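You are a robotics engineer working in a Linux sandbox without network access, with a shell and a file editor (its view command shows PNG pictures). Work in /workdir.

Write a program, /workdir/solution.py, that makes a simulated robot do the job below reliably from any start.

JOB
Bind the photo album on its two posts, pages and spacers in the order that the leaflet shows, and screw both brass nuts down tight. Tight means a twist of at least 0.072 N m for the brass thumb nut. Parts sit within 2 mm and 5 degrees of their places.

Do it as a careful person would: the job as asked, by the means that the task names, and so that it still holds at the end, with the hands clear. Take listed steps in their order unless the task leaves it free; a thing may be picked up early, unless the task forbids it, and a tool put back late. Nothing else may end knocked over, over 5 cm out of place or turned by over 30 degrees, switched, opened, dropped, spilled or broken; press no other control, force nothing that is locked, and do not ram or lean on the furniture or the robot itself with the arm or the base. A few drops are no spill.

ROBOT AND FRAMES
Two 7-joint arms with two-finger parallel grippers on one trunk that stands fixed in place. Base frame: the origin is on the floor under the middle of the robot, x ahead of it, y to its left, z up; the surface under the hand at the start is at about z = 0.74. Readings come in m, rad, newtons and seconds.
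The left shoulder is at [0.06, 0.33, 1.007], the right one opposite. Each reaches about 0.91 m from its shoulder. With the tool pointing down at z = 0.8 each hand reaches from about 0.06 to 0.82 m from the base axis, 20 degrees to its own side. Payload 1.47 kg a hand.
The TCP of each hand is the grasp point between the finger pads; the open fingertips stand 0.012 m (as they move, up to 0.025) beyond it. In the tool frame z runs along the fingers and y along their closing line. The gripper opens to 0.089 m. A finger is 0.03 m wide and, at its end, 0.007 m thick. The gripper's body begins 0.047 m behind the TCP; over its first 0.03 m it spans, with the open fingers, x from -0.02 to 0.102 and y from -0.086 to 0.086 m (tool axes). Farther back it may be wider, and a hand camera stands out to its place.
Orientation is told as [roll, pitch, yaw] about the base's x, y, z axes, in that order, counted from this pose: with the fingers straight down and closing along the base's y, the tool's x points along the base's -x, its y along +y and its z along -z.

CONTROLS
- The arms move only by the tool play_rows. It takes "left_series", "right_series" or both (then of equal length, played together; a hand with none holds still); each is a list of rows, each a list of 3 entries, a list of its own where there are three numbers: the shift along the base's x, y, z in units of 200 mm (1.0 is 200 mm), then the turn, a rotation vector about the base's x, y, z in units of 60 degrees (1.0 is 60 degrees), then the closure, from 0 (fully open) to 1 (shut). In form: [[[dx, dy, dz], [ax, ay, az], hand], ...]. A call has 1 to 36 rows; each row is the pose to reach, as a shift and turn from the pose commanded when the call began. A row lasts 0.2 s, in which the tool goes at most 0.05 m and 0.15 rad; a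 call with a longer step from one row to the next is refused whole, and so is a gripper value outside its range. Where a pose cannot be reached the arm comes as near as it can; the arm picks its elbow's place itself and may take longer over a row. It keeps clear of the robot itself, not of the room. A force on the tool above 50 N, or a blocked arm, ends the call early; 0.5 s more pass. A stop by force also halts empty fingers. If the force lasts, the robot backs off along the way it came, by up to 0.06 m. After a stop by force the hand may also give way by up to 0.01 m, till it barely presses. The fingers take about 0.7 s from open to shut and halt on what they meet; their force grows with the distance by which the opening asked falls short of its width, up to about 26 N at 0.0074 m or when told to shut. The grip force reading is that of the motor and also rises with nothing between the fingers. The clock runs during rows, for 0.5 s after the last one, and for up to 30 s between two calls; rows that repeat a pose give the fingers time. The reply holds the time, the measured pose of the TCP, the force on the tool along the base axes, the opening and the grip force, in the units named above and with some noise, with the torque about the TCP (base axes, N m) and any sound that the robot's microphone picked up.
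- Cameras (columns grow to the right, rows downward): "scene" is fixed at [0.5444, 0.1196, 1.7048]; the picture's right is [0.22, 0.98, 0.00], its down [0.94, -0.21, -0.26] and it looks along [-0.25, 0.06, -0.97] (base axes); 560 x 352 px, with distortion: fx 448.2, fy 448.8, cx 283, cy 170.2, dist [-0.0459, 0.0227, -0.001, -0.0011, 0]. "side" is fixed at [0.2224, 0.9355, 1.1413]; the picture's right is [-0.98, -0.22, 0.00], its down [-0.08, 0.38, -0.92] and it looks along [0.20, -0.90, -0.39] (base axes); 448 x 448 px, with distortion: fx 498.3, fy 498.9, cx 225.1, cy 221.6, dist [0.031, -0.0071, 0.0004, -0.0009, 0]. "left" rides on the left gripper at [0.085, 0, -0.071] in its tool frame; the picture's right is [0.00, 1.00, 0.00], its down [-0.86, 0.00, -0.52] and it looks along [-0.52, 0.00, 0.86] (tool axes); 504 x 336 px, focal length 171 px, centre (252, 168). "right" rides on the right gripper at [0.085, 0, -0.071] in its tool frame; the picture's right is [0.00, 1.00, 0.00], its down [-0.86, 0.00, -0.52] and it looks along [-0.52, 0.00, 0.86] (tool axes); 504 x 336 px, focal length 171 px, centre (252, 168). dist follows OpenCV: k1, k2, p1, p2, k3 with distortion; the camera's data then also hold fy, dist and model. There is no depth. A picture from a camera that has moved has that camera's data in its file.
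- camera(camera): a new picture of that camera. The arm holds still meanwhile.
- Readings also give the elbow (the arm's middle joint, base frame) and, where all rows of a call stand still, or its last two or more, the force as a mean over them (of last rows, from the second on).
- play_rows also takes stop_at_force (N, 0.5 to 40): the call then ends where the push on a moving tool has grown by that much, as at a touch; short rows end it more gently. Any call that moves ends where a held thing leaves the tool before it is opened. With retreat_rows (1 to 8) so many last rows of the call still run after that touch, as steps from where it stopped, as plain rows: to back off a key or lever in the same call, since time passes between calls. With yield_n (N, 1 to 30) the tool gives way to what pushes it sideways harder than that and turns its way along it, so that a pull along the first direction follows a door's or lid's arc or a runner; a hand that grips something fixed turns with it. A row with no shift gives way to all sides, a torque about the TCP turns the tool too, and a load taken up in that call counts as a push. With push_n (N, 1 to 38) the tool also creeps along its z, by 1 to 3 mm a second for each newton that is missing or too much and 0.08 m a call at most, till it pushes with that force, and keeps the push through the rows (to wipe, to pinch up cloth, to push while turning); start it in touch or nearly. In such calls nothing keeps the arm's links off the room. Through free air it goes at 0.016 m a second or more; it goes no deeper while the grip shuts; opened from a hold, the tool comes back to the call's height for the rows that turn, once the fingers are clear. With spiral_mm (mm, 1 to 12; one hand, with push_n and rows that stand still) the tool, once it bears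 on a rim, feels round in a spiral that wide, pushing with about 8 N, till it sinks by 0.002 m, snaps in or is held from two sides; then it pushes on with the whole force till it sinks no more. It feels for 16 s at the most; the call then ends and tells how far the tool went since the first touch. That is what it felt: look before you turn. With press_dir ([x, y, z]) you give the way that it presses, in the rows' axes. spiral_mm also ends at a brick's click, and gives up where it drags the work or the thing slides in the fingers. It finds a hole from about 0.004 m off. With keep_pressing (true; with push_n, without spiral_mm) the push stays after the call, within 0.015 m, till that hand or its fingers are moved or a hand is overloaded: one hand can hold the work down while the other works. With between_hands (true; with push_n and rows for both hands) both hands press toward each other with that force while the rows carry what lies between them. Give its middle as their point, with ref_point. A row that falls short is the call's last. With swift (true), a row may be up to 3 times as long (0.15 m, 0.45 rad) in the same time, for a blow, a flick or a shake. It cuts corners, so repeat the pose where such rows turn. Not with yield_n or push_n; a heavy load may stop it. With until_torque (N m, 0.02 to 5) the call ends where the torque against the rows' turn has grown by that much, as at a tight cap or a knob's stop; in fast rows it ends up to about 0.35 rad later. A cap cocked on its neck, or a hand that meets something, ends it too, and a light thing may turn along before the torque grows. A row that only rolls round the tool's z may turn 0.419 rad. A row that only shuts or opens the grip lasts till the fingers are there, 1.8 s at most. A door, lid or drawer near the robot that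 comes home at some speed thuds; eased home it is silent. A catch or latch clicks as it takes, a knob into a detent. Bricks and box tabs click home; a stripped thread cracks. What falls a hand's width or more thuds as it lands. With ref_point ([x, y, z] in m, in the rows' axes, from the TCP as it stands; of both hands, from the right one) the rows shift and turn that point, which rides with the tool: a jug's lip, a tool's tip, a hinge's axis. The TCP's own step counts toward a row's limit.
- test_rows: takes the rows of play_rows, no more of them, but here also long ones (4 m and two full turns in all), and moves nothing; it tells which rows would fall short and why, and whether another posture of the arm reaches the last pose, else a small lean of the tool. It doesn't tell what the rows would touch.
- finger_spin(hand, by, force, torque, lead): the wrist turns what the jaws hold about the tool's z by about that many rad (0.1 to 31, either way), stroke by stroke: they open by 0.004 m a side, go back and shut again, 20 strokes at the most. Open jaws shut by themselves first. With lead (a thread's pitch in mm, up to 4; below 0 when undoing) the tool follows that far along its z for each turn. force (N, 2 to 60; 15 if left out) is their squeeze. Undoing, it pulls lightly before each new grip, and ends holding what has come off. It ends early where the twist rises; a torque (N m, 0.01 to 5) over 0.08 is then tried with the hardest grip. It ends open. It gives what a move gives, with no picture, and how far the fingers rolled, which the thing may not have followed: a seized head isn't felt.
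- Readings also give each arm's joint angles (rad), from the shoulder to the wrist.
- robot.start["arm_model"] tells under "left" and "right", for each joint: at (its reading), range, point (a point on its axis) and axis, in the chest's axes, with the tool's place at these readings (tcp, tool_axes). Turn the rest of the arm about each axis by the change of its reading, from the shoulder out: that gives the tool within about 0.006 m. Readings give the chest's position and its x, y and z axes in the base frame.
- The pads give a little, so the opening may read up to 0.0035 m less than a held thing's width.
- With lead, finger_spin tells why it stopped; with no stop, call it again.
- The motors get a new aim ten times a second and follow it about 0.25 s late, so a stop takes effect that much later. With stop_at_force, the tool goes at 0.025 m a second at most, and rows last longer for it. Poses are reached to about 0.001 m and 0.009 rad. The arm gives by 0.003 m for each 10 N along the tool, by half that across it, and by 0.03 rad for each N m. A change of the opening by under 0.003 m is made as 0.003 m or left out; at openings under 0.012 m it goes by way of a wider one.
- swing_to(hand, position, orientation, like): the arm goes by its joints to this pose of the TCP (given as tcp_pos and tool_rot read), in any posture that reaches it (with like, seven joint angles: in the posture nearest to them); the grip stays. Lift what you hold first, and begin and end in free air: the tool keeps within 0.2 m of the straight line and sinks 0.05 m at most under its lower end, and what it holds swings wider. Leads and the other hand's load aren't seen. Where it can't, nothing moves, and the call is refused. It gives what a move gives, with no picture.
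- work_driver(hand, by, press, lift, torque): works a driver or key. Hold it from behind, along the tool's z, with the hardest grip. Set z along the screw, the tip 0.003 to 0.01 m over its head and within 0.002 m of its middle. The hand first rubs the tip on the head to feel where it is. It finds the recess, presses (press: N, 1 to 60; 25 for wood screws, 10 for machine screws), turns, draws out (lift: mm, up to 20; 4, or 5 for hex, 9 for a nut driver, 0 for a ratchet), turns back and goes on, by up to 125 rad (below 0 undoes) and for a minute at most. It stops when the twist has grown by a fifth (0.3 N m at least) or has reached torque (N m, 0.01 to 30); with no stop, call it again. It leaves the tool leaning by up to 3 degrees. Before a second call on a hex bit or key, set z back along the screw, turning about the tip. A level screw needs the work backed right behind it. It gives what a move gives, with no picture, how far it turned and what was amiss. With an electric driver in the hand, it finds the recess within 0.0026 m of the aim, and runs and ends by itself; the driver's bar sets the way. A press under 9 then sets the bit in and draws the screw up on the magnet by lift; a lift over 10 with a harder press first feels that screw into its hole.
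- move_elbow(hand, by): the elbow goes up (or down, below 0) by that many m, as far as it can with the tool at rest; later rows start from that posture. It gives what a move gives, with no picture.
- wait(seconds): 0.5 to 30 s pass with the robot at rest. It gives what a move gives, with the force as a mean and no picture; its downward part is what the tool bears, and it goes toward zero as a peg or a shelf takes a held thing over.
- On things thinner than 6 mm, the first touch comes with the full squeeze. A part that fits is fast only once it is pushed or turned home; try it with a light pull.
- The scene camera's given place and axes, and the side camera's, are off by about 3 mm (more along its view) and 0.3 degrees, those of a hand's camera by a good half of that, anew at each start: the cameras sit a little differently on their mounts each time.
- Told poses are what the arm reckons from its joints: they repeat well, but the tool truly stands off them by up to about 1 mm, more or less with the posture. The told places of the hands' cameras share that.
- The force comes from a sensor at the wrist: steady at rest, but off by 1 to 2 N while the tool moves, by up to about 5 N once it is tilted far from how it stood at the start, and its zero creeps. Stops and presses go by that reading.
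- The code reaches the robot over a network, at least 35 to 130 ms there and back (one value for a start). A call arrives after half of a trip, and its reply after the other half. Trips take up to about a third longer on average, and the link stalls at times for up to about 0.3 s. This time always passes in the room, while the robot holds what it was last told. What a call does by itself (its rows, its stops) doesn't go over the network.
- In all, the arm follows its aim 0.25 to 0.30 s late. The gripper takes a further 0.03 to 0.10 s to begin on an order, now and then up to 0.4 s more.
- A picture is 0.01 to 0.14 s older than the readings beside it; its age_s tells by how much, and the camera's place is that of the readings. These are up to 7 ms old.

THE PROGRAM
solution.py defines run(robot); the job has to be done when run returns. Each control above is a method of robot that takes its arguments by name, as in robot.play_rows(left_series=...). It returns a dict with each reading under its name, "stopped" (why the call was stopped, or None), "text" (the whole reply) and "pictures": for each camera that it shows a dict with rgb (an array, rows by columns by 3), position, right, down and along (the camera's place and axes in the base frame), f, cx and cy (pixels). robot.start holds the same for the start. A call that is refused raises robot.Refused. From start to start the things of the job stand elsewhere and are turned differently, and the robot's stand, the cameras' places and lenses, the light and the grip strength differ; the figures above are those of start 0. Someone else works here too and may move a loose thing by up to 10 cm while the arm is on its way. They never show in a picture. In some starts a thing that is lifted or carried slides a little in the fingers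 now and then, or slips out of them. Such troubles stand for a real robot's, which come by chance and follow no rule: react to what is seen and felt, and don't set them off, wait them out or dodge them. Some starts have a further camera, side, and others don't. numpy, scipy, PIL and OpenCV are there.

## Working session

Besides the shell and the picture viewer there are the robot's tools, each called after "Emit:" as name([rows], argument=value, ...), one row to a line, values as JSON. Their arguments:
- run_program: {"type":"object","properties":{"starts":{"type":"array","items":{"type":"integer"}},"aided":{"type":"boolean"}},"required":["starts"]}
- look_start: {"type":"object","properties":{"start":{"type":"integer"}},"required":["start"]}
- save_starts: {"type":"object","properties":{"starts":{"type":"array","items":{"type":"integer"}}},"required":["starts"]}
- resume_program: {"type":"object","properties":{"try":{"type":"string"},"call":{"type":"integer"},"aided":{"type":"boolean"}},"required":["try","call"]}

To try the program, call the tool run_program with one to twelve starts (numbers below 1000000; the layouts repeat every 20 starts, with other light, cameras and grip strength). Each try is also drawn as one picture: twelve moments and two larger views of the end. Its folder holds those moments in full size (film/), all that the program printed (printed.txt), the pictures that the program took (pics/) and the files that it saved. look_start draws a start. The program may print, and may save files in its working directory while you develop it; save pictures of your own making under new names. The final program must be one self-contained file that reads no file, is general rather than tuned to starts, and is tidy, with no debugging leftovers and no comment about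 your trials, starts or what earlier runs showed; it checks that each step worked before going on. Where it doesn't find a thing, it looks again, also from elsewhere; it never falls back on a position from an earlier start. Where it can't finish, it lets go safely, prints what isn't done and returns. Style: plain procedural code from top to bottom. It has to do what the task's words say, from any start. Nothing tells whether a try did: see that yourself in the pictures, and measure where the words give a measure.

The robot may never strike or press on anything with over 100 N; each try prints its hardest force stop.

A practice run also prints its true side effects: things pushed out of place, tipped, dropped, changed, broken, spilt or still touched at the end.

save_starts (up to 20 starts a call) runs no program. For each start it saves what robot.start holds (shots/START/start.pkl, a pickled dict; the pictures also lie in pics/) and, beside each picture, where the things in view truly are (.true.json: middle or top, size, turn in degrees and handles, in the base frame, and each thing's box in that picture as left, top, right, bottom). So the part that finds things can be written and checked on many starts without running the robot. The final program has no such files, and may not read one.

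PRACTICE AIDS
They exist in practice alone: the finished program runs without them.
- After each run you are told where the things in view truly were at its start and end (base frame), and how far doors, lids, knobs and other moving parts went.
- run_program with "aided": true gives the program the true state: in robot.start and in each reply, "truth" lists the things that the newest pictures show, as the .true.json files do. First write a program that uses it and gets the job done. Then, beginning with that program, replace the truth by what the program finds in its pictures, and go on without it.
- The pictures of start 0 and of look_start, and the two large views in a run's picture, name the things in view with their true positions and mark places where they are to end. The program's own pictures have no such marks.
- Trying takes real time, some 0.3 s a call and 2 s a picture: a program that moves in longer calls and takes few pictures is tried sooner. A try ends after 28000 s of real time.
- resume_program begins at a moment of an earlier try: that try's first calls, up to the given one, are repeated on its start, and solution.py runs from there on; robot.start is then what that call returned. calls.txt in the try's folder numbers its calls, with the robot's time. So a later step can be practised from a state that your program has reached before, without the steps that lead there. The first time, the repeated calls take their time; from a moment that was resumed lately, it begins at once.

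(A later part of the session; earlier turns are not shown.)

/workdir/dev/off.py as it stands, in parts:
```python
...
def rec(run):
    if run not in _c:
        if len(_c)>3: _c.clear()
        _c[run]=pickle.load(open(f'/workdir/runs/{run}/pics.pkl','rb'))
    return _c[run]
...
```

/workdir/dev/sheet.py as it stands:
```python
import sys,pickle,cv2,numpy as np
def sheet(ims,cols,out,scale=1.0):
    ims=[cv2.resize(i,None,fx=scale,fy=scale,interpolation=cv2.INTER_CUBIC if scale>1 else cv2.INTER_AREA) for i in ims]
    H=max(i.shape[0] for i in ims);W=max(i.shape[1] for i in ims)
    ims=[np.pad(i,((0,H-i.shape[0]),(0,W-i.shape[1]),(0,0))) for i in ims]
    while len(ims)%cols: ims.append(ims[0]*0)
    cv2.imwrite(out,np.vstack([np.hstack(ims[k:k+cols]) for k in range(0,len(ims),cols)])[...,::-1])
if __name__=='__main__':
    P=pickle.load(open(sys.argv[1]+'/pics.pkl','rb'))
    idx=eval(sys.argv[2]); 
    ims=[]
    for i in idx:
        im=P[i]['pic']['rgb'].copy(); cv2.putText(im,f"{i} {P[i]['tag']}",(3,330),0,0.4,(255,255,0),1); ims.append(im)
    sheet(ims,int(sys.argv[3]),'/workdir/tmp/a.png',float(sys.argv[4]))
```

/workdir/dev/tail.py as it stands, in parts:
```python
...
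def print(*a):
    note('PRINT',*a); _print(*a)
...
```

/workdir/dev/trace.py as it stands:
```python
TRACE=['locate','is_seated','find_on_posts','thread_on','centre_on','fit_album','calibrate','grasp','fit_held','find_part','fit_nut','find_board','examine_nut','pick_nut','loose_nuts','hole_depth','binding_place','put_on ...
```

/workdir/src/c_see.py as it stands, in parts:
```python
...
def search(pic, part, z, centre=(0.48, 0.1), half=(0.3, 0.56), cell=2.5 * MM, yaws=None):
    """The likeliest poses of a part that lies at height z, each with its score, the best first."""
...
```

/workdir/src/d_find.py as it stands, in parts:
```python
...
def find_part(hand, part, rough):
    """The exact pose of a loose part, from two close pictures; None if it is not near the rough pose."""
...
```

Emit:
run_program(starts=[20,21,26,27], aided=true)

```text
start 20: the program ran to its end; ended at 288 s after 248 calls; force stops 0; side effects: none; picture: runs/034_start20/film.png
truly, at the start (base frame, m): album back middle [0.398, 0.178, 0.76], turned 65.0 degrees; lake page middle [0.453, 0.33, 0.759], turned -90.0 degrees; spacer strip middle [0.48, 0.025, 0.757], turned -90.0 degrees; poppies page middle [0.317, 0.44, 0.759], turned -90.0 degrees; spacer strip middle [0.425, 0.025, 0.757], turned -90.0 degrees; sunset page middle [0.453, 0.44, 0.759], turned -90.0 degrees; spacer strip middle [0.37, 0.025, 0.757], turned -90.0 degrees; daisies page middle [0.317, 0.33, 0.759], turned -90.0 degrees; album cover middle [0.435, -0.09, 0.756], turned -90.0 degrees; brass thumb nut middle [0.304, -0.053, 0.754], turned -146.0 degrees; brass thumb nut middle [0.484, 0.099, 0.746], turned -150.0 degrees; album page board middle [0.39, 0.385, 0.748], turned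 -90.0 degrees; album cover board middle [0.39, -0.035, 0.748], turned -90.0 degrees; cardboard base middle [0.411, -0.249, 0.745], turned 81.0 degrees; photo album leaflet middle [0.675, 0.189, 0.873], turned -97.0 degrees
truly, at the end (base frame, m): album back middle [0.311, 0.207, 0.76], turned -110.0 degrees; lake page middle [0.307, 0.209, 0.749], turned -110.0 degrees; spacer strip middle [0.441, 0.071, 0.755], turned -94.0 degrees; poppies page middle [0.317, 0.44, 0.759], turned -90.0 degrees; spacer strip middle [0.425, 0.025, 0.757], turned -90.0 degrees; sunset page middle [0.453, 0.44, 0.759], turned -90.0 degrees; spacer strip middle [0.37, 0.025, 0.757], turned -90.0 degrees; daisies page middle [0.317, 0.33, 0.759], turned -90.0 degrees; album cover middle [0.435, -0.09, 0.756], turned -90.0 degrees; brass thumb nut middle [0.304, -0.053, 0.754], turned -146.0 degrees; brass thumb nut middle [0.484, 0.099, 0.746], turned -150.0 degrees; cardboard base middle [0.411, -0.249, 0.745], turned 81.0 degrees; album page board middle [0.39, 0.385, 0.748], turned -90.0 degrees; album cover board middle [0.39, -0.035, 0.748], turned -90.0 degrees; photo album leaflet middle [0.675, 0.189, 0.873], turned -97.0 degrees
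The blue: test drop.
The spacer: test drop.
The spacer: the fingers came down on something.
The spacer: the fingers came down on something.
The spacer: the fingers came down on something.
The spacer: the fingers came down on something.
The spacer: the fingers came down on something.
Could not thread on the spacer: it could not be threaded on the posts.
Not done: thread on the spacer; thread on the red page; thread on the spacer; thread on the orange page; thread on the spacer; thread on the green page; thread on the cover; screw on the first nut; screw on the second nut; tighten the first nut; tighten the second nut.
clock 288 cpu 12 pics 73

start 21: the program ran to its end; ended at 732 s after 607 calls; force stops 0; side effects: none; picture: runs/034_start21/film.png
truly, at the start (base frame, m): album back middle [0.465, 0.07, 0.76], turned 167.0 degrees; lake page middle [0.503, 0.23, 0.759], turned -90.0 degrees; spacer strip middle [0.536, -0.077, 0.757], turned -90.0 degrees; poppies page middle [0.367, 0.34, 0.759], turned -90.0 degrees; spacer strip middle [0.481, -0.077, 0.757], turned -90.0 degrees; sunset page middle [0.503, 0.34, 0.759], turned -90.0 degrees; spacer strip middle [0.426, -0.077, 0.757], turned -90.0 degrees; daisies page middle [0.367, 0.23, 0.759], turned -90.0 degrees; album cover middle [0.491, -0.192, 0.756], turned -90.0 degrees; brass thumb nut middle [0.337, -0.158, 0.754], turned 176.0 degrees; brass thumb nut middle [0.372, -0.239, 0.754], turned 34.0 degrees; cardboard base middle [0.426, -0.344, 0.745], turned 91.0 degrees; album page board middle [0.44, 0.285, 0.748], turned -90.0 degrees; album cover board middle [0.446, -0.137, 0.748], turned -90.0 degrees; photo album leaflet middle [0.744, 0.009, 0.873], turned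 -99.0 degrees
truly, at the end (base frame, m): album back middle [0.363, 0.112, 0.76], turned -109.0 degrees; lake page middle [0.358, 0.114, 0.749], turned -109.0 degrees; spacer strip middle [0.407, 0.097, 0.755], turned -109.0 degrees; poppies page middle [0.358, 0.114, 0.754], turned -109.0 degrees; spacer strip middle [0.407, 0.097, 0.75], turned -109.0 degrees; sunset page middle [0.358, 0.114, 0.76], turned -109.0 degrees; spacer strip middle [0.408, 0.097, 0.761], turned -109.0 degrees; daisies page middle [0.358, 0.114, 0.765], turned -109.0 degrees; album cover middle [0.387, 0.029, 0.742], turned -101.0 degrees; brass thumb nut middle [0.337, -0.158, 0.754], turned 176.0 degrees; brass thumb nut middle [0.372, -0.239, 0.754], turned 34.0 degrees; cardboard base middle [0.426, -0.344, 0.745], turned 91.0 degrees; album cover board middle [0.446, -0.137, 0.748], turned -90.0 degrees; album page board middle [0.44, 0.285, 0.748], turned -90.0 degrees
The album: test drop.
The blue: test drop.
The spacer: test drop.
The red: test drop.
The spacer: test drop.
The orange: stopped in row 2 (left hand): the held thing left the tool; the commanded pose is now the measured one.
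The spacer: test drop.
The green: test drop.
The cover: stopped in row 12 (right hand): the held thing left the tool; the commanded pose is now the measured one.
The cover: the fingers missed what they were to take.
The cover: the fingers came down on something.
The cover: the fingers came down on something.
The cover: the fingers came down on something.
The cover: the fingers came down on something.
Could not thread on the cover: it could not be threaded on the posts.
Not done: thread on the cover; screw on the first nut; screw on the second nut; tighten the first nut; tighten the second nut.
clock 732 cpu 38 pics 174

start 26: the program ran to its end; ended at 172 s after 159 calls; force stops 0; side effects: none; picture: runs/034_start26/film.png
truly, at the start (base frame, m): album back middle [0.382, 0.179, 0.76], turned -123.0 degrees; lake page middle [0.453, 0.33, 0.759], turned -90.0 degrees; spacer strip middle [0.48, 0.025, 0.757], turned -90.0 degrees; poppies page middle [0.317, 0.44, 0.759], turned -90.0 degrees; spacer strip middle [0.425, 0.025, 0.757], turned -90.0 degrees; sunset page middle [0.453, 0.44, 0.759], turned -90.0 degrees; spacer strip middle [0.37, 0.025, 0.757], turned -90.0 degrees; daisies page middle [0.317, 0.33, 0.759], turned -90.0 degrees; album cover middle [0.435, -0.09, 0.756], turned -90.0 degrees; brass thumb nut middle [0.339, 0.012, 0.754], turned 92.0 degrees; brass thumb nut middle [0.308, -0.039, 0.754], turned -5.0 degrees; album cover board middle [0.39, -0.035, 0.748], turned -90.0 degrees; cardboard base middle [0.451, -0.241, 0.745], turned 87.0 degrees; album page board middle [0.39, 0.385, 0.748], turned -90.0 degrees; photo album leaflet middle [0.712, 0.139, 0.873], turned -81.0 degrees
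truly, at the end (base frame, m): album back middle [0.312, 0.209, 0.76], turned -110.0 degrees; lake page middle [0.29, 0.219, 0.75], turned -110.0 degrees; spacer strip middle [0.48, 0.025, 0.757], turned -90.0 degrees; poppies page middle [0.317, 0.44, 0.759], turned -90.0 degrees; spacer strip middle [0.425, 0.025, 0.757], turned -90.0 degrees; sunset page middle [0.453, 0.44, 0.759], turned -90.0 degrees; spacer strip middle [0.37, 0.025, 0.757], turned -90.0 degrees; daisies page middle [0.317, 0.33, 0.759], turned -90.0 degrees; album cover middle [0.435, -0.09, 0.756], turned -90.0 degrees; brass thumb nut middle [0.339, 0.012, 0.754], turned 92.0 degrees; brass thumb nut middle [0.308, -0.039, 0.754], turned -5.0 degrees; cardboard base middle [0.451, -0.241, 0.745], turned 87.0 degrees; album page board middle [0.39, 0.385, 0.748], turned -90.0 degrees; album cover board middle [0.39, -0.035, 0.748], turned -90.0 degrees
The blue: test drop.
The blue: the fingers missed what they were to take.
The blue: the fingers missed what they were to take.
The blue: the fingers missed what they were to take.
The blue: the fingers missed what they were to take.
The blue: the fingers missed what they were to take.
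Could not thread on the blue page: it could not be threaded on the posts.
Not done: thread on the blue page; thread on the spacer; thread on the red page; thread on the spacer; thread on the orange page; thread on the spacer; thread on the green page; thread on the cover; screw on the first nut; screw on the second nut; tighten the first nut; tighten the second nut.
clock 172 cpu 6 pics 48

start 27: the program ran to its end; ended at 413 s after 335 calls; force stops 0; side effects: none; picture: runs/034_start27/film.png
truly, at the start (base frame, m): album back middle [0.442, 0.12, 0.76], turned -83.0 degrees; lake page middle [0.553, 0.28, 0.759], turned -90.0 degrees; spacer strip middle [0.578, -0.021, 0.757], turned -87.0 degrees; poppies page middle [0.417, 0.39, 0.759], turned -90.0 degrees; spacer strip middle [0.523, -0.024, 0.757], turned -87.0 degrees; sunset page middle [0.553, 0.39, 0.759], turned -90.0 degrees; spacer strip middle [0.468, -0.027, 0.757], turned -87.0 degrees; daisies page middle [0.417, 0.28, 0.759], turned -90.0 degrees; album cover middle [0.539, -0.138, 0.756], turned -87.0 degrees; brass thumb nut middle [0.536, -0.083, 0.754], turned 169.0 degrees; brass thumb nut middle [0.432, -0.174, 0.754], turned -129.0 degrees; cardboard base middle [0.44, -0.296, 0.745], turned 90.0 degrees; album cover board middle [0.491, -0.086, 0.748], turned -87.0 degrees; album page board middle [0.49, 0.335, 0.748], turned -90.0 degrees; photo album leaflet middle [0.776, 0.136, 0.873], turned -89.0 degrees
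truly, at the end (base frame, m): album back middle [0.409, 0.158, 0.76], turned -110.0 degrees; lake page middle [0.405, 0.16, 0.749], turned -109.0 degrees; spacer strip middle [0.454, 0.142, 0.75], turned -110.0 degrees; poppies page middle [0.405, 0.16, 0.754], turned -110.0 degrees; spacer strip middle [0.523, -0.022, 0.757], turned -87.0 degrees; sunset page middle [0.529, 0.36, 0.756], turned -91.0 degrees; spacer strip middle [0.454, 0.142, 0.755], turned -110.0 degrees; daisies page middle [0.417, 0.28, 0.759], turned -90.0 degrees; album cover middle [0.539, -0.136, 0.756], turned -87.0 degrees; brass thumb nut middle [0.536, -0.08, 0.754], turned 168.0 degrees; brass thumb nut middle [0.432, -0.172, 0.754], turned -129.0 degrees; cardboard base middle [0.44, -0.296, 0.745], turned 90.0 degrees; album page board middle [0.49, 0.335, 0.748], turned -90.0 degrees; album cover board middle [0.491, -0.083, 0.748], turned -87.0 degrees
The album: test drop.
The spacer: test drop.
The orange: test drop.
The orange: the fingers came down on something.
The orange: the fingers came down on something.
The orange: the fingers came down on something.
The orange: the fingers came down on something.
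The orange: the fingers came down on something.
Could not thread on the orange page: it could not be threaded on the posts.
Not done: thread on the orange page; thread on the spacer; thread on the green page; thread on the cover; screw on the first nut; screw on the second nut; tighten the first nut; tighten the second nut.
clock 413 cpu 22 pics 95
```

```bash
cd /workdir; cat > tmp/t9.py <<'E'
exec(open('/workdir/dev/off.py').read())
import re
ims=[]
for run in sys.argv[1:]:
    L=open(f'/workdir/runs/{run}/log.txt').read().split('\n')
    ks=[(i,int(m.group(1))) for i,l in enumerate(L) for m in [re.search(r'look<find_part.*PIC(\d+)',l)] if m]
    i,k=ks[-1]
    print(run); print('\n'.join(l[:230] for l in L[i+1:i+12] if l.startswith('#') or 'grasp' in l))
    ims+=[cv2.resize(rec(run)[j]['pic']['rgb'][60:300,100:400],None,fx=1.3,fy=1.3) for j in (k-1,k)]
cv2.imwrite('tmp/a.png',np.vstack([np.hstack(ims[::2]),np.hstack(ims[1::2])])[...,::-1])
E
python3 tmp/t9.py 034_start20 034_start21 034_start26 034_start27
```

```text
034_start20
# find spacer [440.1, 70.8, 748.6] yaw -5.3 lean 0.4 0.7012195121951219
# find_part ['left', 'spacer'] -> [440.1, 70.8, 748.6] yaw -5.3 lean 0.4 | true [441.0, 71.0, 755.0] yaw -4.0 lean 0.0 tilt 17
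# locate ['spacer'] -> (left, [440.1, 70.8, 748.6] yaw -5.3 lean 0.4)
228 t266.6 play_rows move<move<grasp<pick_part<add_part  L p[440.0, 70.8, 820.2] r[-0.005, 0.004, 3.049] F[-0.1, 0.1, 0.0] T[-0.02, -0.04, -0.01] w66.0 g0.0 j3=0.01 j7=0.52 E[-0.1, 0.0, 0.1]
229 t268.1 play_rows move<move<grasp<pick_part<add_part  L p[439.9, 70.9, 782.6] r[-0.005, 0.004, 3.049] F[0.0, 0.2, 0.0] T[-0.02, -0.02, 0.0] w66.0 g0.1 j3=0.01 j7=0.52 E[-0.2, 0.1, 0.2]
230 t269.7 play_rows move<move<lower<grasp<pick_part<add_part {'stop_at_force': 3.0} L p[440.0, 70.5, 778.5] r[0.003, -0.002, 3.049] F[-0.3, 0.5, 0.9] T[-0.04, -0.02, -0.02] w66.0 g0.0 j3=0.01 j7=0.50 STOP:stopped in row 5 (left h
# grasp ['left'] FAILED the fingers came down on something
# PRINT The spacer: the fingers came down on something.
034_start21
# find cover [434.0, 21.4, 743.9] yaw -10.8 lean 2.2 0.9692982456140351
# find_part ['left', 'cover'] -> [434.0, 21.4, 743.9] yaw -10.8 lean 2.2 | true [433.1, 20.0, 742.0] yaw -11.0 lean 0.0 tilt 2
# locate ['cover'] -> (left, [434.0, 21.4, 743.9] yaw -10.8 lean 2.2)
589 t712.7 play_rows move<move<grasp<pick_part<add_part  L p[422.8, 24.1, 819.9] r[0.0, 0.0, 2.953] F[0.7, 0.2, 0.1] T[-0.02, 0.1, -0.02] w65.6 g0.0 j3=0.17 j7=0.56 E[0.6, 0.5, -0.1]
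590 t714.4 play_rows move<move<grasp<pick_part<add_part  L p[422.1, 23.2, 774.7] r[-0.002, -0.002, 2.951] F[0.9, 0.2, 0.2] T[0.0, 0.11, -0.01] w66.0 g0.1 j3=0.16 j7=0.58 E[-0.1, -0.4, 0.3]
591 t716.2 play_rows move<move<lower<grasp<pick_part<add_part {'stop_at_force': 3.0} L p[421.8, 23.1, 767.8] r[0.0, 0.0, 2.951] F[0.8, 0.7, 0.5] T[-0.04, 0.12, -0.02] w65.6 g0.2 j3=0.15 j7=0.59 STOP:stopped in row 6 (left hand): t
# grasp ['left'] FAILED the fingers came down on something
# PRINT The cover: the fingers came down on something.
034_start26
# find blue [504.6, 330.9, 755.6] yaw 0.1 lean 0.1 0.9928571428571429
# find_part ['left', 'blue'] -> [504.6, 330.9, 755.6] yaw 0.1 lean 0.1 | true [505.0, 330.0, 759.0] yaw -0.0 lean 0.0 tilt 0
# locate ['blue'] -> (left, [504.6, 330.9, 755.6] yaw 0.1 lean 0.1)
35 t48.6 play_rows move<move<grasp<pick_part<add_part  L p[492.2, 331.5, 819.6] r[-0.002, 0.002, 3.142] F[-0.3, 0.0, -0.5] T[0.01, -0.05, -0.01] w65.5 g0.1 j3=-0.01 j7=-0.00 E[-0.4, 0.6, -0.6]
36 t50.1 play_rows move<move<grasp<pick_part<add_part  L p[492.2, 331.4, 786.2] r[-0.002, 0.002, 3.142] F[-0.6, 0.3, -0.2] T[-0.02, -0.1, 0.0] w65.5 g0.2 j3=-0.01 j7=-0.00 E[-0.4, 0.5, 0.3]
37 t52.3 play_rows move<move<lower<grasp<pick_part<add_part {'stop_at_force': 3.0} L p[492.4, 331.3, 773.8] r[-0.002, 0.002, 3.142] F[-0.3, 0.1, 0.1] T[-0.01, -0.04, 0.0] w65.5 g0.0 j3=-0.01 j7=-0.00 E[-0.0, 0.2, -0.1]
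38 t53.7 play_rows set_gap<grasp<pick_part<add_part  L p[492.4, 331.3, 773.8] r[-0.002, 0.002, 3.142] F[0.0, 0.0, -0.2] T[-0.01, 0.0, 0.0] w58.7 g0.2 j3=-0.01 j7=-0.00 E[-0.0, 0.1, -0.1]
39 t55.1 play_rows set_gap<grasp<pick_part<add_part  L p[492.4, 331.3, 774.0] r[-0.002, 0.002, 3.142] F[-0.2, 0.2, 0.0] T[-0.03, -0.04, -0.01] w56.0 g21.9 j3=-0.01 j7=-0.00 E[-0.0, 0.1, 0.1]
# grasp ['left'] -> None
# fit_held ['blue'] -> ([12.1, -0.1, 18.5] yaw -180.0 lean 1.7, 0.7273) | true [505.0, 332.0, 759.0] yaw -0.0 lean 0.0 tilt 1
034_start27
# find orange [580.2, 361.3, 750.0] yaw -0.2 lean 0.7 0.8428571428571429
# find_part ['left', 'orange'] -> [580.2, 361.3, 750.0] yaw -0.2 lean 0.7 | true [581.0, 359.1, 756.0] yaw -1.0 lean 0.0 tilt 11
# locate ['orange'] -> (left, [580.2, 361.3, 750.0] yaw -0.2 lean 0.7)
315 t390.6 play_rows move<move<grasp<pick_part<add_part  L p[568.4, 361.2, 820.0] r[0.0, -0.002, 3.138] F[-0.2, -0.1, 0.1] T[0.0, 0.0, 0.0] w66.0 g0.0 j3=0.91 j7=0.32 E[0.2, -0.1, 0.1]
316 t392.0 play_rows move<move<grasp<pick_part<add_part  L p[568.3, 361.0, 782.7] r[0.0, -0.002, 3.138] F[-0.3, -0.1, 0.3] T[0.0, -0.01, 0.01] w66.0 g0.0 j3=0.85 j7=0.38 E[0.1, -0.3, 0.3]
317 t393.9 play_rows move<move<lower<grasp<pick_part<add_part {'stop_at_force': 3.0} L p[568.3, 361.6, 775.2] r[-0.002, -0.002, 3.138] F[-0.4, -0.1, 0.6] T[-0.02, 0.01, 0.01] w66.0 g0.0 j3=0.83 j7=0.39 STOP:stopped in row 6 (left 
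# grasp ['left'] FAILED the fingers came down on something
# PRINT The orange: the fingers came down on something.
```

View /workdir/tmp/a.png

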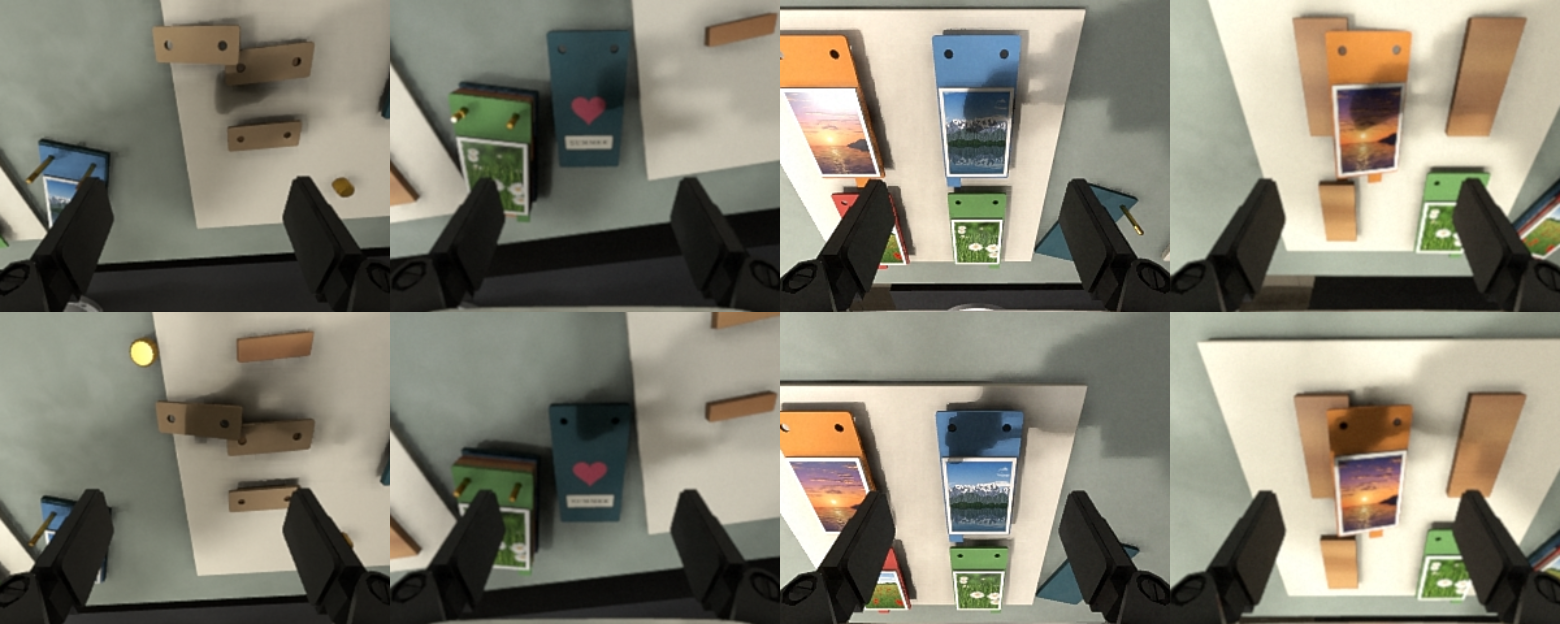

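```bash
cd /workdir; f=runs/034_start26/log.txt; n=$(grep -n "# DROP" $f | tail -1 | cut -d: -f1); sed -n "$n,$((n+34))p" $f | cut -c1-215 | grep -E "^#|grasp"; grep -h "# DROP" runs/034*/log.txt | cut -c1-150; cat runs/034_start27/calls.txt | sed -n '225,232p' | cut -c1-150; grep -n "DROP" -B3 runs/034_start27/log.txt | tail -4 | cut -c1-120
```

```text
# DROP ('thread_on', 0, ('bare', 'bare')) [-32.2, 0.5, 64.5] yaw 180.0 lean 1.1 ['thread_on', 'wrapped', 'add_part']
# thread_on ['left', 'blue'] FAILED test drop
# PRINT The blue: test drop.
# seated blue [-1.5, -2.9, 28.1] yaw -0.7 lean 15.8 0.391304347826087 0.83961153 [] 0.7454611501663082
# find_on_posts ['left', 'blue'] -> [353.2, 191.6, 773.6] yaw -21.1 lean 15.8 | true [338.9, 201.2, 750.0] yaw -20.0 lean 0.0 tilt 2
# is_seated ['blue'] -> False
# fit_album [] -> ([355.6, 194.0, 740.1] yaw -20.5 lean 0.0, 0.7652) | true [356.2, 192.9, 760.0] yaw -20.0 lean 0.0 tilt 0
# measure_album ['left'] -> True
# seated blue [-1.8, -2.8, 28.1] yaw -0.9 lean 14.6 0.3804347826086957 0.85588753 [] 0.745708375166638
# find_on_posts ['left', 'blue'] -> [352.9, 191.9, 773.8] yaw -21.4 lean 14.6 | true [338.9, 201.2, 750.0] yaw -20.0 lean 0.0 tilt 2
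# is_seated ['blue'] -> False
63 t77.4 play_rows move<move<grasp<pick_part<add_part  L p[342.3, 196.4, 829.7] r[-0.004, -0.005, 2.772] F[-0.4, -0.2, 0.1] T[0.04, -0.06, 0.0] w65.9 g0.1 j3=0.22 j7=0.00 E[0.2, 0.2, -0.1]
64 t78.6 play_rows move<move<grasp<pick_part<add_part  L p[342.0, 196.5, 801.8] r[-0.003, -0.005, 2.763] F[-0.2, 0.0, 0.0] T[0.02, -0.03, 0.01] w65.9 g0.1 j3=0.23 j7=0.01 E[-0.1, 0.3, 0.7]
65 t80.9 play_rows move<move<lower<grasp<pick_part<add_part {'stop_at_force': 3.0} L p[342.4, 196.3, 789.7] r[-0.003, -0.005, 2.763] F[0.1, 0.1, -0.6] T[-0.01, 0.01, 0.0] w65.9 g0.1 j3=0.24 j7=0.02 E[0.3, -0.0, 0.6]
66 t82.3 play_rows set_gap<grasp<pick_part<add_part  L p[342.4, 196.3, 789.7] r[-0.003, -0.005, 2.763] F[-0.1, 0.1, -0.4] T[-0.01, -0.03, 0.0] w58.7 g0.1 j3=0.24 j7=0.02 E[0.2, -0.0, 0.4]
67 t83.7 play_rows set_gap<grasp<pick_part<add_part  L p[342.5, 196.3, 789.7] r[-0.003, -0.005, 2.763] F[0.1, 0.0, -0.6] T[0.01, 0.02, 0.0] w48.1 g0.0 j3=0.24 j7=0.02 E[0.3, -0.0, 0.4]
# grasp ['left'] FAILED the fingers missed what they were to take
# PRINT The blue: the fingers missed what they were to take.
# DROP ('thread_on', 0, ('bare', 'bare')) [-23.9, 37.5, 92.8] yaw -175.7 lean 1.1 ['carry', 'view_from', 'thread_on']
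# DROP ('thread_on', 1, ('bare', 'bare')) [121.2, -86.9, 93.1] yaw -164.7 lean 0.3 ['carry', 'view_from', 'thread_on']
# DROP ('move_album', 0, ('bare', 'bare')) [-55.3, -63.1, 47.8] yaw -97.5 lean 0.2 ['carry', 'move_album', 'place_album']
# DROP ('thread_on', 0, ('bare', 'bare')) [-52.0, -0.3, 82.3] yaw 179.7 lean 0.7 ['carry', 'view_from', 'thread_on']
# DROP ('thread_on', 1, ('bare', 'bare')) [125.8, -134.4, 70.5] yaw -159.0 lean 0.0 ['rise', 'carry', 'view_from']
# DROP ('thread_on', 2, ('bare', 'bare')) [-51.8, 0.8, 79.2] yaw -179.8 lean 1.2 ['carry', 'view_from', 'thread_on']
# DROP ('thread_on', 3, ('bare', 'bare')) [-16.2, 1.2, 64.2] yaw 179.9 lean 0.7 ['thread_on', 'wrapped', 'add_part']
# DROP ('thread_on', 5, ('bare', 'bare')) [74.0, -156.0, 92.8] yaw -159.9 lean 0.2 ['carry', 'view_from', 'thread_on']
# DROP ('thread_on', 6, ('bare', 'bare')) [-45.3, 129.5, 47.7] yaw -160.4 lean 0.1 ['rise', 'carry', 'view_from']
# DROP ('thread_on', 0, ('bare', 'bare')) [-32.2, 0.5, 64.5] yaw 180.0 lean 1.1 ['thread_on', 'wrapped', 'add_part']
# DROP ('move_album', 0, ('bare', 'bare')) [-13.7, 8.1, 65.6] yaw 169.0 lean 0.4 ['carry', 'move_album', 'place_album']
# DROP ('thread_on', 3, ('bare', 'bare')) [62.6, -144.8, 93.1] yaw -158.5 lean 0.1 ['carry', 'view_from', 'thread_on']
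# DROP ('thread_on', 4, ('bare', 'bare')) [34.1, 241.4, 92.6] yaw -162.5 lean 0.4 ['carry', 'view_from', 'thread_on']
225 291.7 s camera
226 293.0 s play_rows
227 293.1 s camera
228 294.4 s play_rows
229 294.4 s camera
230 295.7 s play_rows
231 295.8 s camera
232 297.0 s play_rows
297-190 t252.0 play_rows move<move<carry<view_from<thread_on<add_part  L p[566.3, 359.2, 832.5] r[0.004, 0.005, 3.105] F
298-191 t253.4 play_rows set_gap<move<carry<view_from<thread_on<add_part  L p[566.4, 359.1, 832.5] r[0.004, 0.005, 3.105
299-192 t254.8 play_rows set_gap<move<carry<view_from<thread_on<add_part  L p[566.4, 359.1, 832.5] r[0.004, 0.005, 3.105
300:# DROP ('thread_on', 4, ('bare', 'bare')) [34.1, 241.4, 92.6] yaw -162.5 lean 0.4 ['carry', 'view_from', 'thread_on'
```

```bash
cd /workdir; ls; ls src dev; wc -l src/*; cat build.sh
```

```text
__pycache__
build.sh
dev
pics
runs
shots
solution.py
src
start0
tmp
dev:
base.py
e1.py
e2.py
e3.py
e3b.py
e4.py
e4b.py
e5.py
e5b.py
e6.py
e6b.py
e7.py
e8.py
e9.py
ed.py
ehead.py
geo.py
kin.py
off.py
sheet.py
sum.sh
tail.py
trace.py

src:
a_head.py
b_arm.py
c_see.py
d_find.py
e_stack.py
f_nutsee.py
g_nuts.py
h_run.py
  127 src/a_head.py
  253 src/b_arm.py
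  351 src/c_see.py
  145 src/d_find.py
  234 src/e_stack.py
  126 src/f_nutsee.py
  239 src/g_nuts.py
   43 src/h_run.py
 1518 total
#!/bin/bash
# usage: build.sh [final | extra dev file]
cd /workdir
if [ "$1" = final ]; then cat src/[a-z]_*.py > solution.py
else ( cat src/[a-z]_*.py; [ -n "$1" ] && cat $1; cat dev/trace.py dev/tail.py ) > solution.py; fi
python3 -m py_compile solution.py && wc -l solution.py
```

```bash
cd /workdir; cat src/a_head.py src/b_arm.py
```

```text
"""Bind the photo album: thread pages, spacers and cover on the two posts, then screw both nuts down."""
import cv2
import numpy as np
from scipy.ndimage import gaussian_filter1d
from scipy.spatial.transform import Rotation

MM = 0.001
PI = np.pi
HANDS = ("left", "right")
SIDE = {"left": 1, "right": -1}
UP = np.array([0.0, 0.0, 1.0])

# Heights in the base frame (m).
TABLE = 0.740
BOARD = TABLE + 8 * MM
RIBS = TABLE + 15.8 * MM
TRAVEL = TABLE + 0.085
SWING = TABLE + 0.135

# Sizes (mm). A flat part's frame lies midway between its holes or posts, on the plate's underside,
# with x towards the spine and z up.
PAGES = ("blue", "red", "orange", "green")
ORDER = ("blue", "spacer", "red", "spacer", "orange", "spacer", "green", "cover")
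TAB = {"blue": 21, "red": 7, "orange": -7, "green": -21}
PLATE = {
    "page": dict(x=(-105, 11), half=28, thick=2.4, under=0, grip=-12),
    "spacer": dict(x=(-11, 11), half=28, thick=3, under=0, grip=0),
    "cover": dict(x=(-105, 11), half=28, thick=4, under=3, grip=-12),
    "back": dict(x=(-107, 13), half=30, thick=5.6, under=0, grip=0),
}
POST_Y, POST_RADIUS, POST_SHOULDER, POST_TOP, HOLE_RADIUS = 18, 2.35, 32, 40, 3
NUT_RADIUS, NUT_TOP_RADIUS, NUT_HEIGHT, NUT_MIDDLE = 7.4, 6.5, 13, 6.7
THREAD_PITCH, THREAD_LENGTH = 0.8, 4.8
BOARD_HALF = (140, 125)
FULL_GAP = 88.9
CARRY_CLEAR = 75
GRIPPER = [(x, y, -47) for x in (-20, 105) for y in (-86, 86)]

# The tool's lean, and its yaw, at which a nut that is let go tips over by a quarter turn.
NUT_TIP, NUT_TIP_YAW = np.radians(72), np.radians(120)

# Hue, its tolerance (degrees) and the range of saturation, after white balance.
COLOURS = {
    "teal": (185, 13, 0.20, 0.70),
    "blue": (208, 12, 0.25, 0.70),
    "red": (7, 13, 0.40, 0.90),
    "orange": (32, 13, 0.48, 0.90),
    "green": (101, 20, 0.27, 0.60),
    "tan": (37, 10, 0.25, 0.50),
    "pink": (348, 16, 0.30, 0.80),
    "brass": (44, 12, 0.54, 1.10),
    "cream": (50, 38, -1.0, 0.30),
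    "plain": (0, 999, -1.0, 0.21),
}

# Shifts (m) of the places from which the hands look over the table, one for each round of a search.
SURVEYS = ((0, 0, 0), (-0.1, -0.06, -0.03), (0.04, 0.07, -0.03), (-0.12, 0.02, -0.07), (-0.03, -0.1, -0.08))

# Sideways offsets (mm) at which a hole is tried on a post, in turn.
PROBES = ((0, 0), (-0.8, 0), (0.8, 0), (0, 0), (0, 0.8), (0, -0.8), (-0.8, 0.8), (0.8, -0.8), (-1.6, 0), (1.6, 0),
          (-0.8, -0.8), (0.8, 0.8))

# What the program knows: the robot, its last readings, the commanded poses and the things seen.
state = {}


class Failed(Exception):
    """A step that could not be done."""


# ---------------------------------------------------------------- geometry

def wrap(angle):
    return (angle + PI) % (2 * PI) - PI


def rotation(vector):
    return Rotation.from_rotvec(vector).as_matrix()


def frame(position, axes=np.eye(3)):
    pose = np.eye(4)
    pose[:3, :3], pose[:3, 3] = axes, position
    return pose


def flat(position, yaw):
    return frame(position, rotation(yaw * UP))


def blend(a, b, share):
    turn = Rotation.from_matrix(b[:3, :3] @ a[:3, :3].T).as_rotvec()
    return frame(a[:3, 3] + share * (b[:3, 3] - a[:3, 3]), rotation(share * turn) @ a[:3, :3])


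def place_of(pose, millimetres):
    """Points given in mm in a thing's frame, in m in the base frame."""
    return np.asarray(millimetres, float) * MM @ pose[:3, :3].T + pose[:3, 3]


def yaw_of(pose):
    return np.arctan2(-pose[0, 1], pose[1, 1])


def lean_of(pose):
    return np.arccos(np.clip(abs(pose[2, 2]), 0, 1))


def apart(a, b):
    """Horizontal distance between two places."""
    return np.hypot(a[0] - b[0], a[1] - b[1])


def covers(pose, xs, half, points):
    """Which points lie over a rectangle (mm) in a pose's frame."""
    local = place_of(np.linalg.inv(pose), points / MM) / MM
    return (xs[0] < local[..., 0]) & (local[..., 0] < xs[1]) & (np.abs(local[..., 1]) < half)


def kind_of(part):
    return "page" if part in PAGES else part


def colour_of(part):
    return {"spacer": "tan", "cover": "teal", "back": "teal"}.get(part, part)


# ---------------------------------------------------------------- arms

def tool(position, yaw, tilt=0.0):
    """A tool pose: fingers down, turned by yaw, and leaning by tilt so that its camera rises."""
    return frame(position, Rotation.from_euler("yz", [tilt, yaw]).as_matrix() @ np.diag([-1.0, 1.0, -1.0]))


def finger_length(gap):
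    """How far (mm) the fingertips stand beyond the TCP at an opening (mm)."""
    return np.sqrt(55 ** 2 - (gap / 2 - 9) ** 2) - 29.8


def command(control, **arguments):
    """Call one of the robot's controls and keep its readings."""
    try:
        reply = getattr(state["robot"], control)(**arguments)
    except state["robot"].Refused as refusal:
        raise Failed(str(refusal))
    state["now"] = {**state["now"], **reply}
    return reply


def attempt(step, *arguments):
    """What a step returns, or None if it fails."""
    try:
        return step(*arguments)
    except Failed as trouble:
        print("Trying another way, as %s." % trouble)
        return None


def measured(hand):
    now = state["now"]
    axes = Rotation.from_euler("xyz", now[hand + "_tool_rot"]).as_matrix() @ np.diag([-1.0, 1.0, -1.0])
    return frame(now[hand + "_tcp_pos"], axes)


def opening(hand):
    return state["now"][hand + "_width"] / MM


def shoulder(hand):
    return np.array(state["model"][hand]["point"][0]) + state["now"]["chest position"]


def reach(hand, position):
    return apart(shoulder(hand), position)


def bearing(hand, position):
    """The angle by which the arm has to swing inward to point at a place."""
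    offset = position - shoulder(hand)
    return -SIDE[hand] * np.arctan2(offset[1], offset[0])


def wrist_angle(hand, pose):
    """The last joint's angle at a pose, with the elbow straight above the arm."""
    return wrap(bearing(hand, pose[:3, 3]) - PI + SIDE[hand] * yaw_of(pose))


def forward(hand, joints):
    """The tool's pose, and each joint's point and axis."""
    model = state["model"][hand]
    link, points, axes = frame(state["now"]["chest position"]), [], []
    for point, axis, angle in zip(np.array(model["point"]), np.array(model["axis"]), joints - model["at"]):
        axis = axis / np.linalg.norm(axis)
        points.append(place_of(link, point / MM))
        axes.append(link[:3, :3] @ axis)
        turn = rotation(axis * angle)
        link = link @ frame(point - turn @ point, turn)
    return link @ frame(model["tcp"], np.array(model["tool_axes"]).T), np.array(points), np.array(axes)


def solve_joints(hand, pose, twist):
    """Joint angles that reach a pose with the upper arm at a given twist; None if there are none."""
    joints = np.array([bearing(hand, pose[:3, 3]) - twist, 0.3, twist, 1.8, 0, 1.0, wrist_angle(hand, pose)])
    free = [0, 1, 3, 4, 5, 6]
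    for _ in range(60):
        at, points, axes = forward(hand, joints)
        turn = Rotation.from_matrix(pose[:3, :3] @ at[:3, :3].T).as_rotvec()
        error = np.r_[pose[:3, 3] - at[:3, 3], 0.3 * turn]
        if np.linalg.norm(error) < 0.3 * MM:
            return np.r_[joints[:6], wrap(joints[6])]
        jacobian = np.vstack([np.cross(axes, at[:3, 3] - points).T, 0.3 * axes.T])[:, free]
        step = jacobian.T @ np.linalg.solve(jacobian @ jacobian.T + 1e-4 * np.eye(6), error)
        joints[free] += step / max(1, np.abs(step).max() / 0.4)
    return None


def posture(hand, pose):
    """Joint angles for a pose with the elbow up and no farther out than the shoulder, as a wall may stand beside it."""
    for twist in np.arange(0, 1.3, 0.2):
        joints = solve_joints(hand, pose, twist)
        if joints is None or SIDE[hand] * (forward(hand, joints)[1][3] - shoulder(hand))[1] < 2 * MM:
            break
    return joints


def margin(hand, pose):
    """How far (rad) the arm is from its joints' ends and from being stretched straight at a pose."""
    joints = posture(hand, pose)
    if joints is None:
        return -1.0
    low, high = np.array(state["model"][hand]["range"]).T
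    return min((joints - low).min(), (high - joints).min(), joints[3] - 0.6)


def play(hand, poses, **options):
    """Play rows through the given tool poses. Tells whether they ended at a touch that was asked for.

    Rows count from the commanded pose, which is not told, so it is tracked and drawn towards the readings.
    """
    start, closure = state["aim"][hand], float(np.clip(1 - state["gap"][hand] / FULL_GAP, 0, 1))
    rows = [[((pose[:3, 3] - start[:3, 3]) / 0.2).tolist(),
             (Rotation.from_matrix(pose[:3, :3] @ start[:3, :3].T).as_rotvec() / (PI / 3)).tolist(), closure]
            for pose in poses]
    stopped = command("play_rows", **{hand + "_series": rows}, **options)["stopped"]
    way, at = poses[-1][:3, 3] - start[:3, 3], measured(hand)
    if stopped and "row's line" in stopped and np.linalg.norm(way) > 0.1 * MM:
        share = (at[:3, 3] - start[:3, 3]) @ way / (way @ way)
        state["aim"][hand] = frame(start[:3, 3] + share * way, start[:3, :3])
        return True
    if stopped or np.linalg.norm(at[:3, 3] - poses[-1][:3, 3]) > 8 * MM:
        state["aim"][hand] = at
        raise Failed(stopped or "the %s arm fell short" % hand)
    state["aim"][hand] = blend(poses[-1], at, 0.35 * (np.linalg.norm(way) > 2 * MM))
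    return False


def move(hand, goal, step=30, **options):
    """Move straight to a pose by step mm a row, turning the way that the wrist's range allows."""
    start = state["aim"][hand]
    shift = goal[:3, 3] - start[:3, 3]
    wrist = state["now"][hand + "_joint angles"][6] + bearing(hand, goal[:3, 3]) - bearing(hand, start[:3, 3])
    spin = wrap(yaw_of(goal) - yaw_of(start))
    if abs(wrist + SIDE[hand] * spin) > PI and abs(spin) > 0.3:
        spin -= 2 * PI * np.sign(spin)
    bend = Rotation.from_matrix(rotation(-spin * UP) @ goal[:3, :3] @ start[:3, :3].T).as_rotvec()
    count = int(max(np.linalg.norm(shift) / (step * MM), np.hypot(spin, np.linalg.norm(bend)) / 0.14)) + 1
    poses = [frame(start[:3, 3] + share * shift, rotation(share * spin * UP) @ rotation(share * bend) @ start[:3, :3])
             for share in np.arange(1, count + 1) / count]
    batch = 20 if abs(spin) > 2.8 else 32
    return any(play(hand, poses[first:first + batch] + [goal] * (first + batch >= count), **options)
               for first in range(0, count, batch))


def at_height(pose, z):
    return frame([pose[0, 3], pose[1, 3], z], pose[:3, :3])


def rise(hand, z=TRAVEL, step=20):
    if state["aim"][hand][2, 3] < z - MM:
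        move(hand, at_height(state["aim"][hand], z), step=step)


def lower(hand, z, step, force=3.0):
    """Go straight down, gently. Tells whether something was touched."""
    return move(hand, at_height(state["aim"][hand], z), step=step, stop_at_force=force)


def set_gap(hand, gap):
    """Open or shut the fingers to a gap (mm) and return the opening reached."""
    state["gap"][hand] = gap
    play(hand, [state["aim"][hand]] * 3)
    return opening(hand)


def swing(hand, pose):
    """Rise, and go through free air to a high pose by the joints, which also sets the elbow right."""
    joints = posture(hand, pose)
    if joints is None:
        raise Failed("a pose is out of the %s arm's reach" % hand)
    rise(hand, SWING)
    angles = Rotation.from_matrix(pose[:3, :3] @ np.diag([-1.0, 1.0, -1.0])).as_euler("xyz")
    try:
        stopped = command("swing_to", hand=hand, position=pose[:3, 3].tolist(), orientation=angles.tolist(),
                          like=joints.tolist())["stopped"]
    except Failed:
        move(hand, pose)
        return
    state["aim"][hand] = measured(hand) if stopped else pose
    if stopped:
        raise Failed(stopped)


def park(hand):
    """Take a hand up and out of the other one's way."""
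    goal = tool([0.40, 0.50 if hand == "left" else -0.30, TABLE + 0.17], PI)
    if np.linalg.norm(goal - state["aim"][hand]) > 0.01:
        swing(hand, goal)


def make_room(hand, position):
    other = HANDS[1 - HANDS.index(hand)]
    if apart(state["aim"][other][:3, 3], position) < 0.38:
        park(other)


def travel(hand, goal):
    """Take an empty hand over everything on the table to a pose, and open it."""
    make_room(hand, goal[:3, 3])
    rise(hand)
    state["gap"][hand] = FULL_GAP
    if apart(state["aim"][hand][:3, 3], goal[:3, 3]) > 0.12:
        swing(hand, at_height(goal, SWING))
    move(hand, at_height(goal, max(goal[2, 3], TRAVEL)))
    if goal[2, 3] < TRAVEL - 2 * MM:
        move(hand, goal)


def carry(hand, goal, height, step=25):
    """Take a held thing up to a height of the tool, across, and down to a pose."""
    rise(hand, height, step=10)
    make_room(hand, goal[:3, 3])
    move(hand, at_height(goal, max(height, goal[2, 3])), step=step)
    if goal[2, 3] < height - MM:
        move(hand, goal, step=10)


def grasp(hand, goal, width, slack=10, floor=False, spare=3):
    """Come down with the fingers slack mm wider than a thing, and shut them on it at the goal pose.

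    Where the fingertips are to end at a floor, they feel for it first. They may be held up spare mm too high.
    """
    growth = (finger_length(width) - finger_length(width + slack)) * MM
    state["gap"][hand] = width + slack
    move(hand, at_height(goal, state["aim"][hand][2, 3]))
    move(hand, at_height(goal, goal[2, 3] + (9 + spare) * MM), step=15)
    touched = lower(hand, goal[2, 3] - (growth + 2 * MM) * floor, 2)
    z = measured(hand)[2, 3] + growth + 0.6 * MM if touched else goal[2, 3]
    if z > goal[2, 3] + spare * MM:
        raise Failed("the fingers came down on something")
    if touched or floor:
        move(hand, at_height(goal, z))
    set_gap(hand, width + 3)
    if abs(set_gap(hand, width - 8) - width + 1) > 3:
        raise Failed("the fingers missed what they were to take")


def let_go(hand, slack=10):
    set_gap(hand, min(opening(hand) + slack, FULL_GAP))
    rise(hand, max(TRAVEL, state["aim"][hand][2, 3] + 0.02), step=12)


def is_holding(hand):
    return opening(hand) > state["gap"][hand] + 4


def nearer_hand(*positions):
    """The hand for which some places lie best: not stretched out, and not folded up."""
    return min(HANDS, key=lambda hand: max(abs(reach(hand, position) - 0.42) for position in positions))
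```

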